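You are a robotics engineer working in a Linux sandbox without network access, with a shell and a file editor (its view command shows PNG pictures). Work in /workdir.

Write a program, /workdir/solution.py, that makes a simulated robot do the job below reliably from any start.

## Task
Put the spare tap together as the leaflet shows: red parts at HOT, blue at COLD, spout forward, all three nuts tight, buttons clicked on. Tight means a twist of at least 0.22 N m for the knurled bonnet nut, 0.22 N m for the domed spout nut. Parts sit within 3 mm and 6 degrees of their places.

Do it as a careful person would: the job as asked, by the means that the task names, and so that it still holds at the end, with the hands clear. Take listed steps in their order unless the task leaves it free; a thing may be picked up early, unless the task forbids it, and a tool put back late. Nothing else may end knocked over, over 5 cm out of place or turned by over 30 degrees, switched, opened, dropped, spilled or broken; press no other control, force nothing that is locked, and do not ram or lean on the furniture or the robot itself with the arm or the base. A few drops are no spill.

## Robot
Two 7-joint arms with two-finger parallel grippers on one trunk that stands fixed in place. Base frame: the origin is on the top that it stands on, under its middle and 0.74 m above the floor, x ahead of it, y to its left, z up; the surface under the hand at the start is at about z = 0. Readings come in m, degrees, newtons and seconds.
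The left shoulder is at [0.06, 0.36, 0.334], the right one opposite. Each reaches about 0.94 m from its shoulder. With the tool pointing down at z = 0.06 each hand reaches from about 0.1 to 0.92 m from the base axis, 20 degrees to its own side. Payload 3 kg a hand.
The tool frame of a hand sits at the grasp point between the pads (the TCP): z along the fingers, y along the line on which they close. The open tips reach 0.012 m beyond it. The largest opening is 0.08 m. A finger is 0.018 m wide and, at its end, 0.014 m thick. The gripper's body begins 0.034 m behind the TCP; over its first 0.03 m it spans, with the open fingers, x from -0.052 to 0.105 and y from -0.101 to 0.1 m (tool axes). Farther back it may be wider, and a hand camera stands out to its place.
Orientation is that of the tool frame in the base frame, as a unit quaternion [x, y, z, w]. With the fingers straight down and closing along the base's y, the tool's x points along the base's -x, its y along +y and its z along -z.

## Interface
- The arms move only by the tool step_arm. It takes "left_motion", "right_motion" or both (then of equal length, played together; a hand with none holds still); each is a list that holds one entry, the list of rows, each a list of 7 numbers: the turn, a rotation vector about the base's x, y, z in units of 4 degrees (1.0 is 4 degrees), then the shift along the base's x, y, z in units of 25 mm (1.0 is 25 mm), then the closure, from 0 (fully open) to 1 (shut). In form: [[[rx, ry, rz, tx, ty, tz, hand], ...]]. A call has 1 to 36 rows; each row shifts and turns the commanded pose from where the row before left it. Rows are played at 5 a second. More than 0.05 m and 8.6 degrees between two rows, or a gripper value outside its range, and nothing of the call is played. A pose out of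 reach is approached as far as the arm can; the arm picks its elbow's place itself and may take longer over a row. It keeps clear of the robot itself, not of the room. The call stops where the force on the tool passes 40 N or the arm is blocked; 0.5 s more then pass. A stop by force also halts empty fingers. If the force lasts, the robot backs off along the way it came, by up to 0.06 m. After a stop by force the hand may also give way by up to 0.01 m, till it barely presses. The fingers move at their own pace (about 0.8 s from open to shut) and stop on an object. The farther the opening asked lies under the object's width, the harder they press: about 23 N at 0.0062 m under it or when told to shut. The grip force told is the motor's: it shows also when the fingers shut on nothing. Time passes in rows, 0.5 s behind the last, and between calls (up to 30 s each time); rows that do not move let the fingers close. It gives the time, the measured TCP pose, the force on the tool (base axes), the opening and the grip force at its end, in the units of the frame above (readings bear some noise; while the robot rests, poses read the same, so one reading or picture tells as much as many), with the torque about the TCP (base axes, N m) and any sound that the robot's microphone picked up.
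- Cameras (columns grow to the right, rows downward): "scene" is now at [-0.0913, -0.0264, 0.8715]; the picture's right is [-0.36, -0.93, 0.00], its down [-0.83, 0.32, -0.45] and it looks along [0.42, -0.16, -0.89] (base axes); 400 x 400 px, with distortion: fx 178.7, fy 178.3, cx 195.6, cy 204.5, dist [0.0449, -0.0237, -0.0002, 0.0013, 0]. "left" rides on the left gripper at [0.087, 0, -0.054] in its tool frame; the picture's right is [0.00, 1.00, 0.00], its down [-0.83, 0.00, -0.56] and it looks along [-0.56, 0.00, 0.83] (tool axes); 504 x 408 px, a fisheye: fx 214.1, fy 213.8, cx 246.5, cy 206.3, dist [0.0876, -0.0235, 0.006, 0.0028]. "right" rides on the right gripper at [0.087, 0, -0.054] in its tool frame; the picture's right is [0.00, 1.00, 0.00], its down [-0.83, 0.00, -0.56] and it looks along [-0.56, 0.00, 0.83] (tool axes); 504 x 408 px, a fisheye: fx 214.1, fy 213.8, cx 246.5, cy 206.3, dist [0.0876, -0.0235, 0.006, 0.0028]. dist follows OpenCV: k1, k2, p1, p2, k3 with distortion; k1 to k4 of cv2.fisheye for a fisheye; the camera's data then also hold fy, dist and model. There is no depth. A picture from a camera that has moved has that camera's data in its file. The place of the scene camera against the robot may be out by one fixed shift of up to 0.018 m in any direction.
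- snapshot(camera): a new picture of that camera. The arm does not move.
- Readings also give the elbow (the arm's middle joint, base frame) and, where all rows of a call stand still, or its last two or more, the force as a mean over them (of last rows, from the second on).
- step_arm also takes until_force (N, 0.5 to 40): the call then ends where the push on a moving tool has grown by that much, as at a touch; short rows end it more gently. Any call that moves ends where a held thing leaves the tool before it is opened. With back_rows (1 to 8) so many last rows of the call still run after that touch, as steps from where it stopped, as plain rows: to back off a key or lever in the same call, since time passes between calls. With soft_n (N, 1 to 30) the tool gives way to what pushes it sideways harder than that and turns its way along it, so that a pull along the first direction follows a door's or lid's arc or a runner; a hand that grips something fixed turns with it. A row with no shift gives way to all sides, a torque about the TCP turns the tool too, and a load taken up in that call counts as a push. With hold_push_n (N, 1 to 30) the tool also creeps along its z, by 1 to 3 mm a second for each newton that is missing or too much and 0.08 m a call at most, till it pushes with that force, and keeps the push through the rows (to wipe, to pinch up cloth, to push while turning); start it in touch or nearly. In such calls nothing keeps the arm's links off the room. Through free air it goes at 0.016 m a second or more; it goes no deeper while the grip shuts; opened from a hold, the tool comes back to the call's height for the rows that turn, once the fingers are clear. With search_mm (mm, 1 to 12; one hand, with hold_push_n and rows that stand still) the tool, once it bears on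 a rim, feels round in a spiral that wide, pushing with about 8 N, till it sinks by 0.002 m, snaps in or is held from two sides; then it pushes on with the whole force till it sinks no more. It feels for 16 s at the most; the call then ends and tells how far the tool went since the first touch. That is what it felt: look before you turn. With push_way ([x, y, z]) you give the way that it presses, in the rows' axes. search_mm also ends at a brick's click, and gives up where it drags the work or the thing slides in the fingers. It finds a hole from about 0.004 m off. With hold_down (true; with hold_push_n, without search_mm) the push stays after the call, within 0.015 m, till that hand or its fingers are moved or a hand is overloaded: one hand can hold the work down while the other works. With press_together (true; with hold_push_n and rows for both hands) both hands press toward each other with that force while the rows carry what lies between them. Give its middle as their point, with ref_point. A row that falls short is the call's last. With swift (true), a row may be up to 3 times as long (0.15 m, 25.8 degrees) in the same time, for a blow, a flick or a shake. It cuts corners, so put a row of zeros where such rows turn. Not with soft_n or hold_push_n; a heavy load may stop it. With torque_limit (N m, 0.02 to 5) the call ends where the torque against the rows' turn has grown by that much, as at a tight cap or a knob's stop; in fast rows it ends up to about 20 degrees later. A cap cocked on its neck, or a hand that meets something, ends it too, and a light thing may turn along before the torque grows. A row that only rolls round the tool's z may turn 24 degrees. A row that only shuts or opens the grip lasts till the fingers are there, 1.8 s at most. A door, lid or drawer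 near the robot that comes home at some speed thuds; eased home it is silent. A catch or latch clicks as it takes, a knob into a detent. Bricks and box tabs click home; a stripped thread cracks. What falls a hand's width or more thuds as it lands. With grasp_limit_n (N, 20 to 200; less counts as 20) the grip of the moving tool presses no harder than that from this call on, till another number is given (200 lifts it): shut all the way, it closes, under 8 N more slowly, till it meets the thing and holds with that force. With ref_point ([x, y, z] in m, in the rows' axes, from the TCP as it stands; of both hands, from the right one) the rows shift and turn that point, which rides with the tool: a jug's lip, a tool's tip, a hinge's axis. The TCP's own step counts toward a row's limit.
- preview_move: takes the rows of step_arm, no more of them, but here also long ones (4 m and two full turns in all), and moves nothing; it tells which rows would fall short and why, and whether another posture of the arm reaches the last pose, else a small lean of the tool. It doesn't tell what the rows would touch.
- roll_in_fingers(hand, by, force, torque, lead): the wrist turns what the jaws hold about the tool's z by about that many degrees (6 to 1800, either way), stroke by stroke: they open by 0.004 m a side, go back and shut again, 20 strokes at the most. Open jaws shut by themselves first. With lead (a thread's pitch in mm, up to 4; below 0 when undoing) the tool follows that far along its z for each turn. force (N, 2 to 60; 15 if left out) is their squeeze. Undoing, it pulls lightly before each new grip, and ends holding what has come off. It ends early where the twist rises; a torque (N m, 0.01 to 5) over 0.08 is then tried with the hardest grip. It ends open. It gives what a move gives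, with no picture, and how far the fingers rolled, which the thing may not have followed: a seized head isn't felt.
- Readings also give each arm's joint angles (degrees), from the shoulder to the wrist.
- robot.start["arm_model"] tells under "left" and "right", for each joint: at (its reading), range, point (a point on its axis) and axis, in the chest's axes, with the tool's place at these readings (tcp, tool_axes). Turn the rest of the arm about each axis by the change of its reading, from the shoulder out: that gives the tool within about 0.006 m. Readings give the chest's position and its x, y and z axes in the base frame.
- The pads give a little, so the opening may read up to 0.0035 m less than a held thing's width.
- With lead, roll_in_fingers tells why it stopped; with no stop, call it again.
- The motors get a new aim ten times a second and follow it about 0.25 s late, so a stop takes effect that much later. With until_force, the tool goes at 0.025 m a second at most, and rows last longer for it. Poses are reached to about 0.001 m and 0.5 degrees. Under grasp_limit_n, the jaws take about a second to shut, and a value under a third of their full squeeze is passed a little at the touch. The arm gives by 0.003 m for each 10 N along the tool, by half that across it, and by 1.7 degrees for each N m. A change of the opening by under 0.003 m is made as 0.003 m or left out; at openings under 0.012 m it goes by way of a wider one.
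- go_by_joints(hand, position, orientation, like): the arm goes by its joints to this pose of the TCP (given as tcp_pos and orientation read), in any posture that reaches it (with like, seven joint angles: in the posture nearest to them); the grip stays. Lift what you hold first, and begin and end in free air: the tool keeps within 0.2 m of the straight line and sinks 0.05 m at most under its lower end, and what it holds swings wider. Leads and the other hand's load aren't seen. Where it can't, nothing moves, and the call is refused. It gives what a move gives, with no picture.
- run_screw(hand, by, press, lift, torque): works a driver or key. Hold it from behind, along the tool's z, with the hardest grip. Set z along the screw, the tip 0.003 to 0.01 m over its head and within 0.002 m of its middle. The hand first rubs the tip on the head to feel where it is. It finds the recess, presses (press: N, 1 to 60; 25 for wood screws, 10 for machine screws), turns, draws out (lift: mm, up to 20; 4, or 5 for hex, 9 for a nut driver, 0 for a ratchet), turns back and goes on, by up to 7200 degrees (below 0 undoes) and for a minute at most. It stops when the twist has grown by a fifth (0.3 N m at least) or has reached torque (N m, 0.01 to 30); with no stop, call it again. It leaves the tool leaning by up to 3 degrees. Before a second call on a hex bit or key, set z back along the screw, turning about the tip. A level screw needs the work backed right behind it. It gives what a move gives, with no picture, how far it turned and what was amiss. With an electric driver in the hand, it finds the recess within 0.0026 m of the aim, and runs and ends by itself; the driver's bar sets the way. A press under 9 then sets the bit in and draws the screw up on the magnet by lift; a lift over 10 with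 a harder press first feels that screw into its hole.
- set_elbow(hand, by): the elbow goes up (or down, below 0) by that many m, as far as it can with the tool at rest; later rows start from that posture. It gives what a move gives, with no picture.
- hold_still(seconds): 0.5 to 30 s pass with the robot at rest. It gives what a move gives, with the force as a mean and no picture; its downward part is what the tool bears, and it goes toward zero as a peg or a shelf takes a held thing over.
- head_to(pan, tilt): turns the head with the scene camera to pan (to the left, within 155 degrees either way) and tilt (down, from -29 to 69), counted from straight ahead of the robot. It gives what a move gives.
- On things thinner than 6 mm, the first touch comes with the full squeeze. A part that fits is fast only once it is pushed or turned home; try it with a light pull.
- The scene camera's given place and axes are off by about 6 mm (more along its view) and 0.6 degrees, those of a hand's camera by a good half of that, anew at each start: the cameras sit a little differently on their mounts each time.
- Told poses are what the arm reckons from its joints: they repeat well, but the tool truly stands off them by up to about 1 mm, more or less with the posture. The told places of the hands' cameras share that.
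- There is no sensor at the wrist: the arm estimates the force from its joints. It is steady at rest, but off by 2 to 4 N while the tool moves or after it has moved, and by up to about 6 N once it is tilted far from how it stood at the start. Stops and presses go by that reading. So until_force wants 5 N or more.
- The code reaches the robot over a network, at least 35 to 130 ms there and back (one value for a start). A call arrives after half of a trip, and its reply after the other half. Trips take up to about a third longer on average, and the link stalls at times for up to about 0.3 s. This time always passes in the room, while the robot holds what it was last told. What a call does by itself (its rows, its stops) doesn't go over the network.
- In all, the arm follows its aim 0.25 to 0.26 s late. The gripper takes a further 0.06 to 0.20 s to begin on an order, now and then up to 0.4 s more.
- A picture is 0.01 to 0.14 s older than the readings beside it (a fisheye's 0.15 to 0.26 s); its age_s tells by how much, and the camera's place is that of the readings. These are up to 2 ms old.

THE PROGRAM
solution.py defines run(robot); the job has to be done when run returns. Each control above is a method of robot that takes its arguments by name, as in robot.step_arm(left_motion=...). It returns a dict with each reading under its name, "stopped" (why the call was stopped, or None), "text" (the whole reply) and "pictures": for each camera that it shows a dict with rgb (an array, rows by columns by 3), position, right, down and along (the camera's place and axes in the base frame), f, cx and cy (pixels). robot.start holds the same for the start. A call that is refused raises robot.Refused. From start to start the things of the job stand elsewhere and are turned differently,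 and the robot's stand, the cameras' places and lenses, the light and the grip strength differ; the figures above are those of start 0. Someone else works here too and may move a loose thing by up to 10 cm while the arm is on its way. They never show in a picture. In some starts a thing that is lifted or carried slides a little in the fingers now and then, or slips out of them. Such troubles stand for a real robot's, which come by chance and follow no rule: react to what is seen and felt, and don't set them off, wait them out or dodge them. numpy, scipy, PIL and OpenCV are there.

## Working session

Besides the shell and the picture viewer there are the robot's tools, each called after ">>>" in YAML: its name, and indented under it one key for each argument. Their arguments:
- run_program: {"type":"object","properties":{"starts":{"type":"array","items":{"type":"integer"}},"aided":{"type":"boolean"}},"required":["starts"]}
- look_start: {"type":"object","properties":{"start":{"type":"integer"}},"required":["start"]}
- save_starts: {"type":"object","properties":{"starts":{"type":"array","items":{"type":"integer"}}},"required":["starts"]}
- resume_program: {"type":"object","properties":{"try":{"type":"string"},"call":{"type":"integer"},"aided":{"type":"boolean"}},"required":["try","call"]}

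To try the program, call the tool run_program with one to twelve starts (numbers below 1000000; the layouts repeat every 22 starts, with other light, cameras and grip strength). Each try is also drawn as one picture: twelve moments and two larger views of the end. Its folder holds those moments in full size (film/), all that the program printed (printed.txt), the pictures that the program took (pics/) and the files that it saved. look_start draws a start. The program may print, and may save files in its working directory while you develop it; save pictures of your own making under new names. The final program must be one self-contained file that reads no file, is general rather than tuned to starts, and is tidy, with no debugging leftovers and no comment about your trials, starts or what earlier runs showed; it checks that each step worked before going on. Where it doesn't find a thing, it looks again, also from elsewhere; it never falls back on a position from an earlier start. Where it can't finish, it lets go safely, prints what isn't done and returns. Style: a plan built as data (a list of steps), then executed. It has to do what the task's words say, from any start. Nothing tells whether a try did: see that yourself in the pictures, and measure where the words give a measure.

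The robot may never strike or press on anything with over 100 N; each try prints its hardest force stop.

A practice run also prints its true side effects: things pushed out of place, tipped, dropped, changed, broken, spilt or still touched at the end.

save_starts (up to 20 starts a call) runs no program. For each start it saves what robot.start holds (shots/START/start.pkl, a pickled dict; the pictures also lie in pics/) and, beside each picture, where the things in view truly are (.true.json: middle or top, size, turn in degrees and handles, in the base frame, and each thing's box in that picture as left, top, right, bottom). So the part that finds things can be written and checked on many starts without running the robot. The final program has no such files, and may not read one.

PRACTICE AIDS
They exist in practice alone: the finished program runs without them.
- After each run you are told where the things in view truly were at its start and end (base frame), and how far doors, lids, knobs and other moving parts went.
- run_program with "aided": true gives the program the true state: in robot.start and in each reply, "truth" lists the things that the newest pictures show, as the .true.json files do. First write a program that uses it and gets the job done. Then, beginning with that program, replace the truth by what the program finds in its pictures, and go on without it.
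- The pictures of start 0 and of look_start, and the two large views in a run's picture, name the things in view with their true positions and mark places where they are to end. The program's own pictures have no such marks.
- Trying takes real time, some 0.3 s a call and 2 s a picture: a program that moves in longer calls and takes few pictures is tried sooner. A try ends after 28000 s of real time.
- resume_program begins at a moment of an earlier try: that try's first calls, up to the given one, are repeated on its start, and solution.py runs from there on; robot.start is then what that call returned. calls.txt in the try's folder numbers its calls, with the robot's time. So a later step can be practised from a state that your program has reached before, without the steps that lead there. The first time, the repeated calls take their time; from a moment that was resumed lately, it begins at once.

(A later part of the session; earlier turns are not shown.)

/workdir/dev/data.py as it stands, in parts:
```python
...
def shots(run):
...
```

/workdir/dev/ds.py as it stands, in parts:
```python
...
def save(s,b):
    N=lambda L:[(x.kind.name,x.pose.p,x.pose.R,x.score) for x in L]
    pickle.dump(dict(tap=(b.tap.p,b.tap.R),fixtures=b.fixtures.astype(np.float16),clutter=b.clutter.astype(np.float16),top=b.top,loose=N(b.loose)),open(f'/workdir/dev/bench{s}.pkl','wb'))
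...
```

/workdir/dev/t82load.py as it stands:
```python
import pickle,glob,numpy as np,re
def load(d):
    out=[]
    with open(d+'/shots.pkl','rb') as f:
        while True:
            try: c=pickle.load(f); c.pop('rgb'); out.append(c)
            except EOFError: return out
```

```bash
cd /workdir; sed -n 1,16p runs/053_start79/calls.log | grep -v "snapshot" | cut -c1-220; cd dev; export OMP_NUM_THREADS=1; python - <<'E'
from t82load import load
import pickle,cv2,numpy as np
from PIL import Image
S=[]
with open('/workdir/runs/053_start79/shots.pkl','rb') as f:
    for _ in range(9): S.append(pickle.load(f))
print([(c['n'],c['tag']) for c in S])
ims=[cv2.imdecode(c['rgb'],1) for c in S if c['tag'].startswith('look')][:4]
Image.fromarray(np.vstack([np.hstack(ims[:2]),np.hstack(ims[2:4])])).save('/tmp/a.png')
E
```

```text
## [0 0s] STEP 12 spout on the post
1 preview_move {} ['left hand would fall short: row 23, 24, 25, 26, 27, 28 (row 23: the arm would meet the other arm; short by 0.026 m and 2.0 degrees; another posture of the arm reaches the last pose)']
3 1375 come_down r 18 rz-33 dz-289.5 c0.65  [ 227.3 -482.4   69.2] F [ 2.  -1.   1.2] Tz0.25 op28.0 gf0  
4 1376 look_closely r 1 rz0 dz0.0 c0.65  [ 227.4 -482.3   69.4] F [ 2.  -1.1  1.2] Tz0.26 op28.0 gf0  
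## [5 1376s]   close spout [ 247.  -320.2] right lean41 0.74 moved [ 0.3 -0.4] true-est [-2.  -0.4  1.9] tilt 13/13 yaw -9.0/-9
6 1377 come_down r 2 rz0 dz3.9 c0.73  [ 233.5 -484.7   73.8] F [-1.1 -1.5 -2.8] Tz-0.11 op22.0 gf0  
7 1379 come_down r 11 rz-0 dz-40.7 c0.73 {'until_force': 8} [ 228.3 -481.8   51.5] F [-0.1 -1.7  1.1] Tz0.00 op22.0 gf0 ['stopped in row 8 (right hand): the force on the tool changed'] 
## [7 1379s] TROUBLE the hand met something over the spout @ carry_out>fetch>take>come_down
8 1380  l 3 rz0 dz0.0 c0.65  [240.1 672.2 359.6] F [ 0.8 -2.3  0.7] Tz-0.13 op28.0 gf0  
9 1381  r 3 rz0 dz0.0 c0.73  [ 228.2 -481.8   51.6] F [ 0.1 -1.8  1. ] Tz0.02 op22.0 gf0  
10 1383  r 6 rz0 dz50.0 c0.73  [ 236.  -488.   101.3] F [ 0.3 -2.2 -3. ] Tz-0.01 op22.0 gf0  
12 1388  r 18 rz34 dz258.5 c0.73  [ 239.8 -671.9  360. ] F [-0.4 -0.4  1.1] Tz-0.15 op22.0 gf0  
13 set_elbow {'hand': 'right', 'by': 0.3} []
14 set_elbow {'hand': 'right', 'by': 0.3} []
## [14 1389s] STEP 12 spout on the post
[(5, 'look_closely'), (21, 'look_closely'), (30, 'scan'), (34, 'scan'), (38, 'scan'), (47, 'look_closely'), (50, 'look_closely'), (63, 'look_closely'), (66, 'look_closely')]
```

View /tmp/a.png

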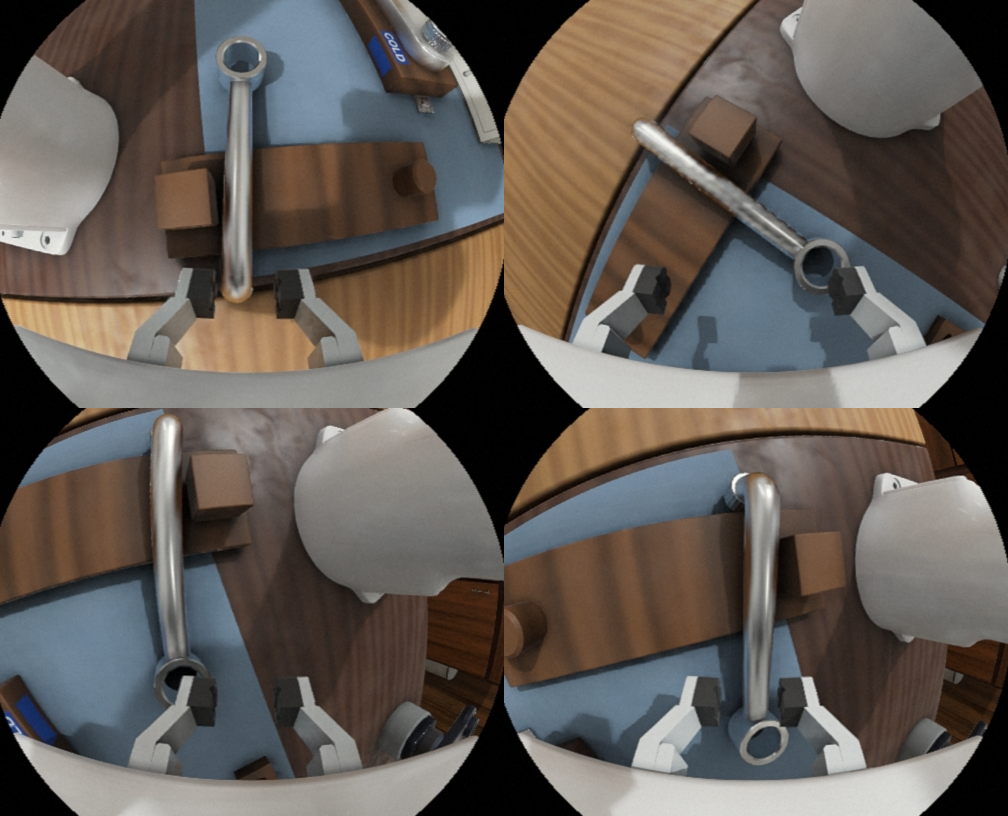

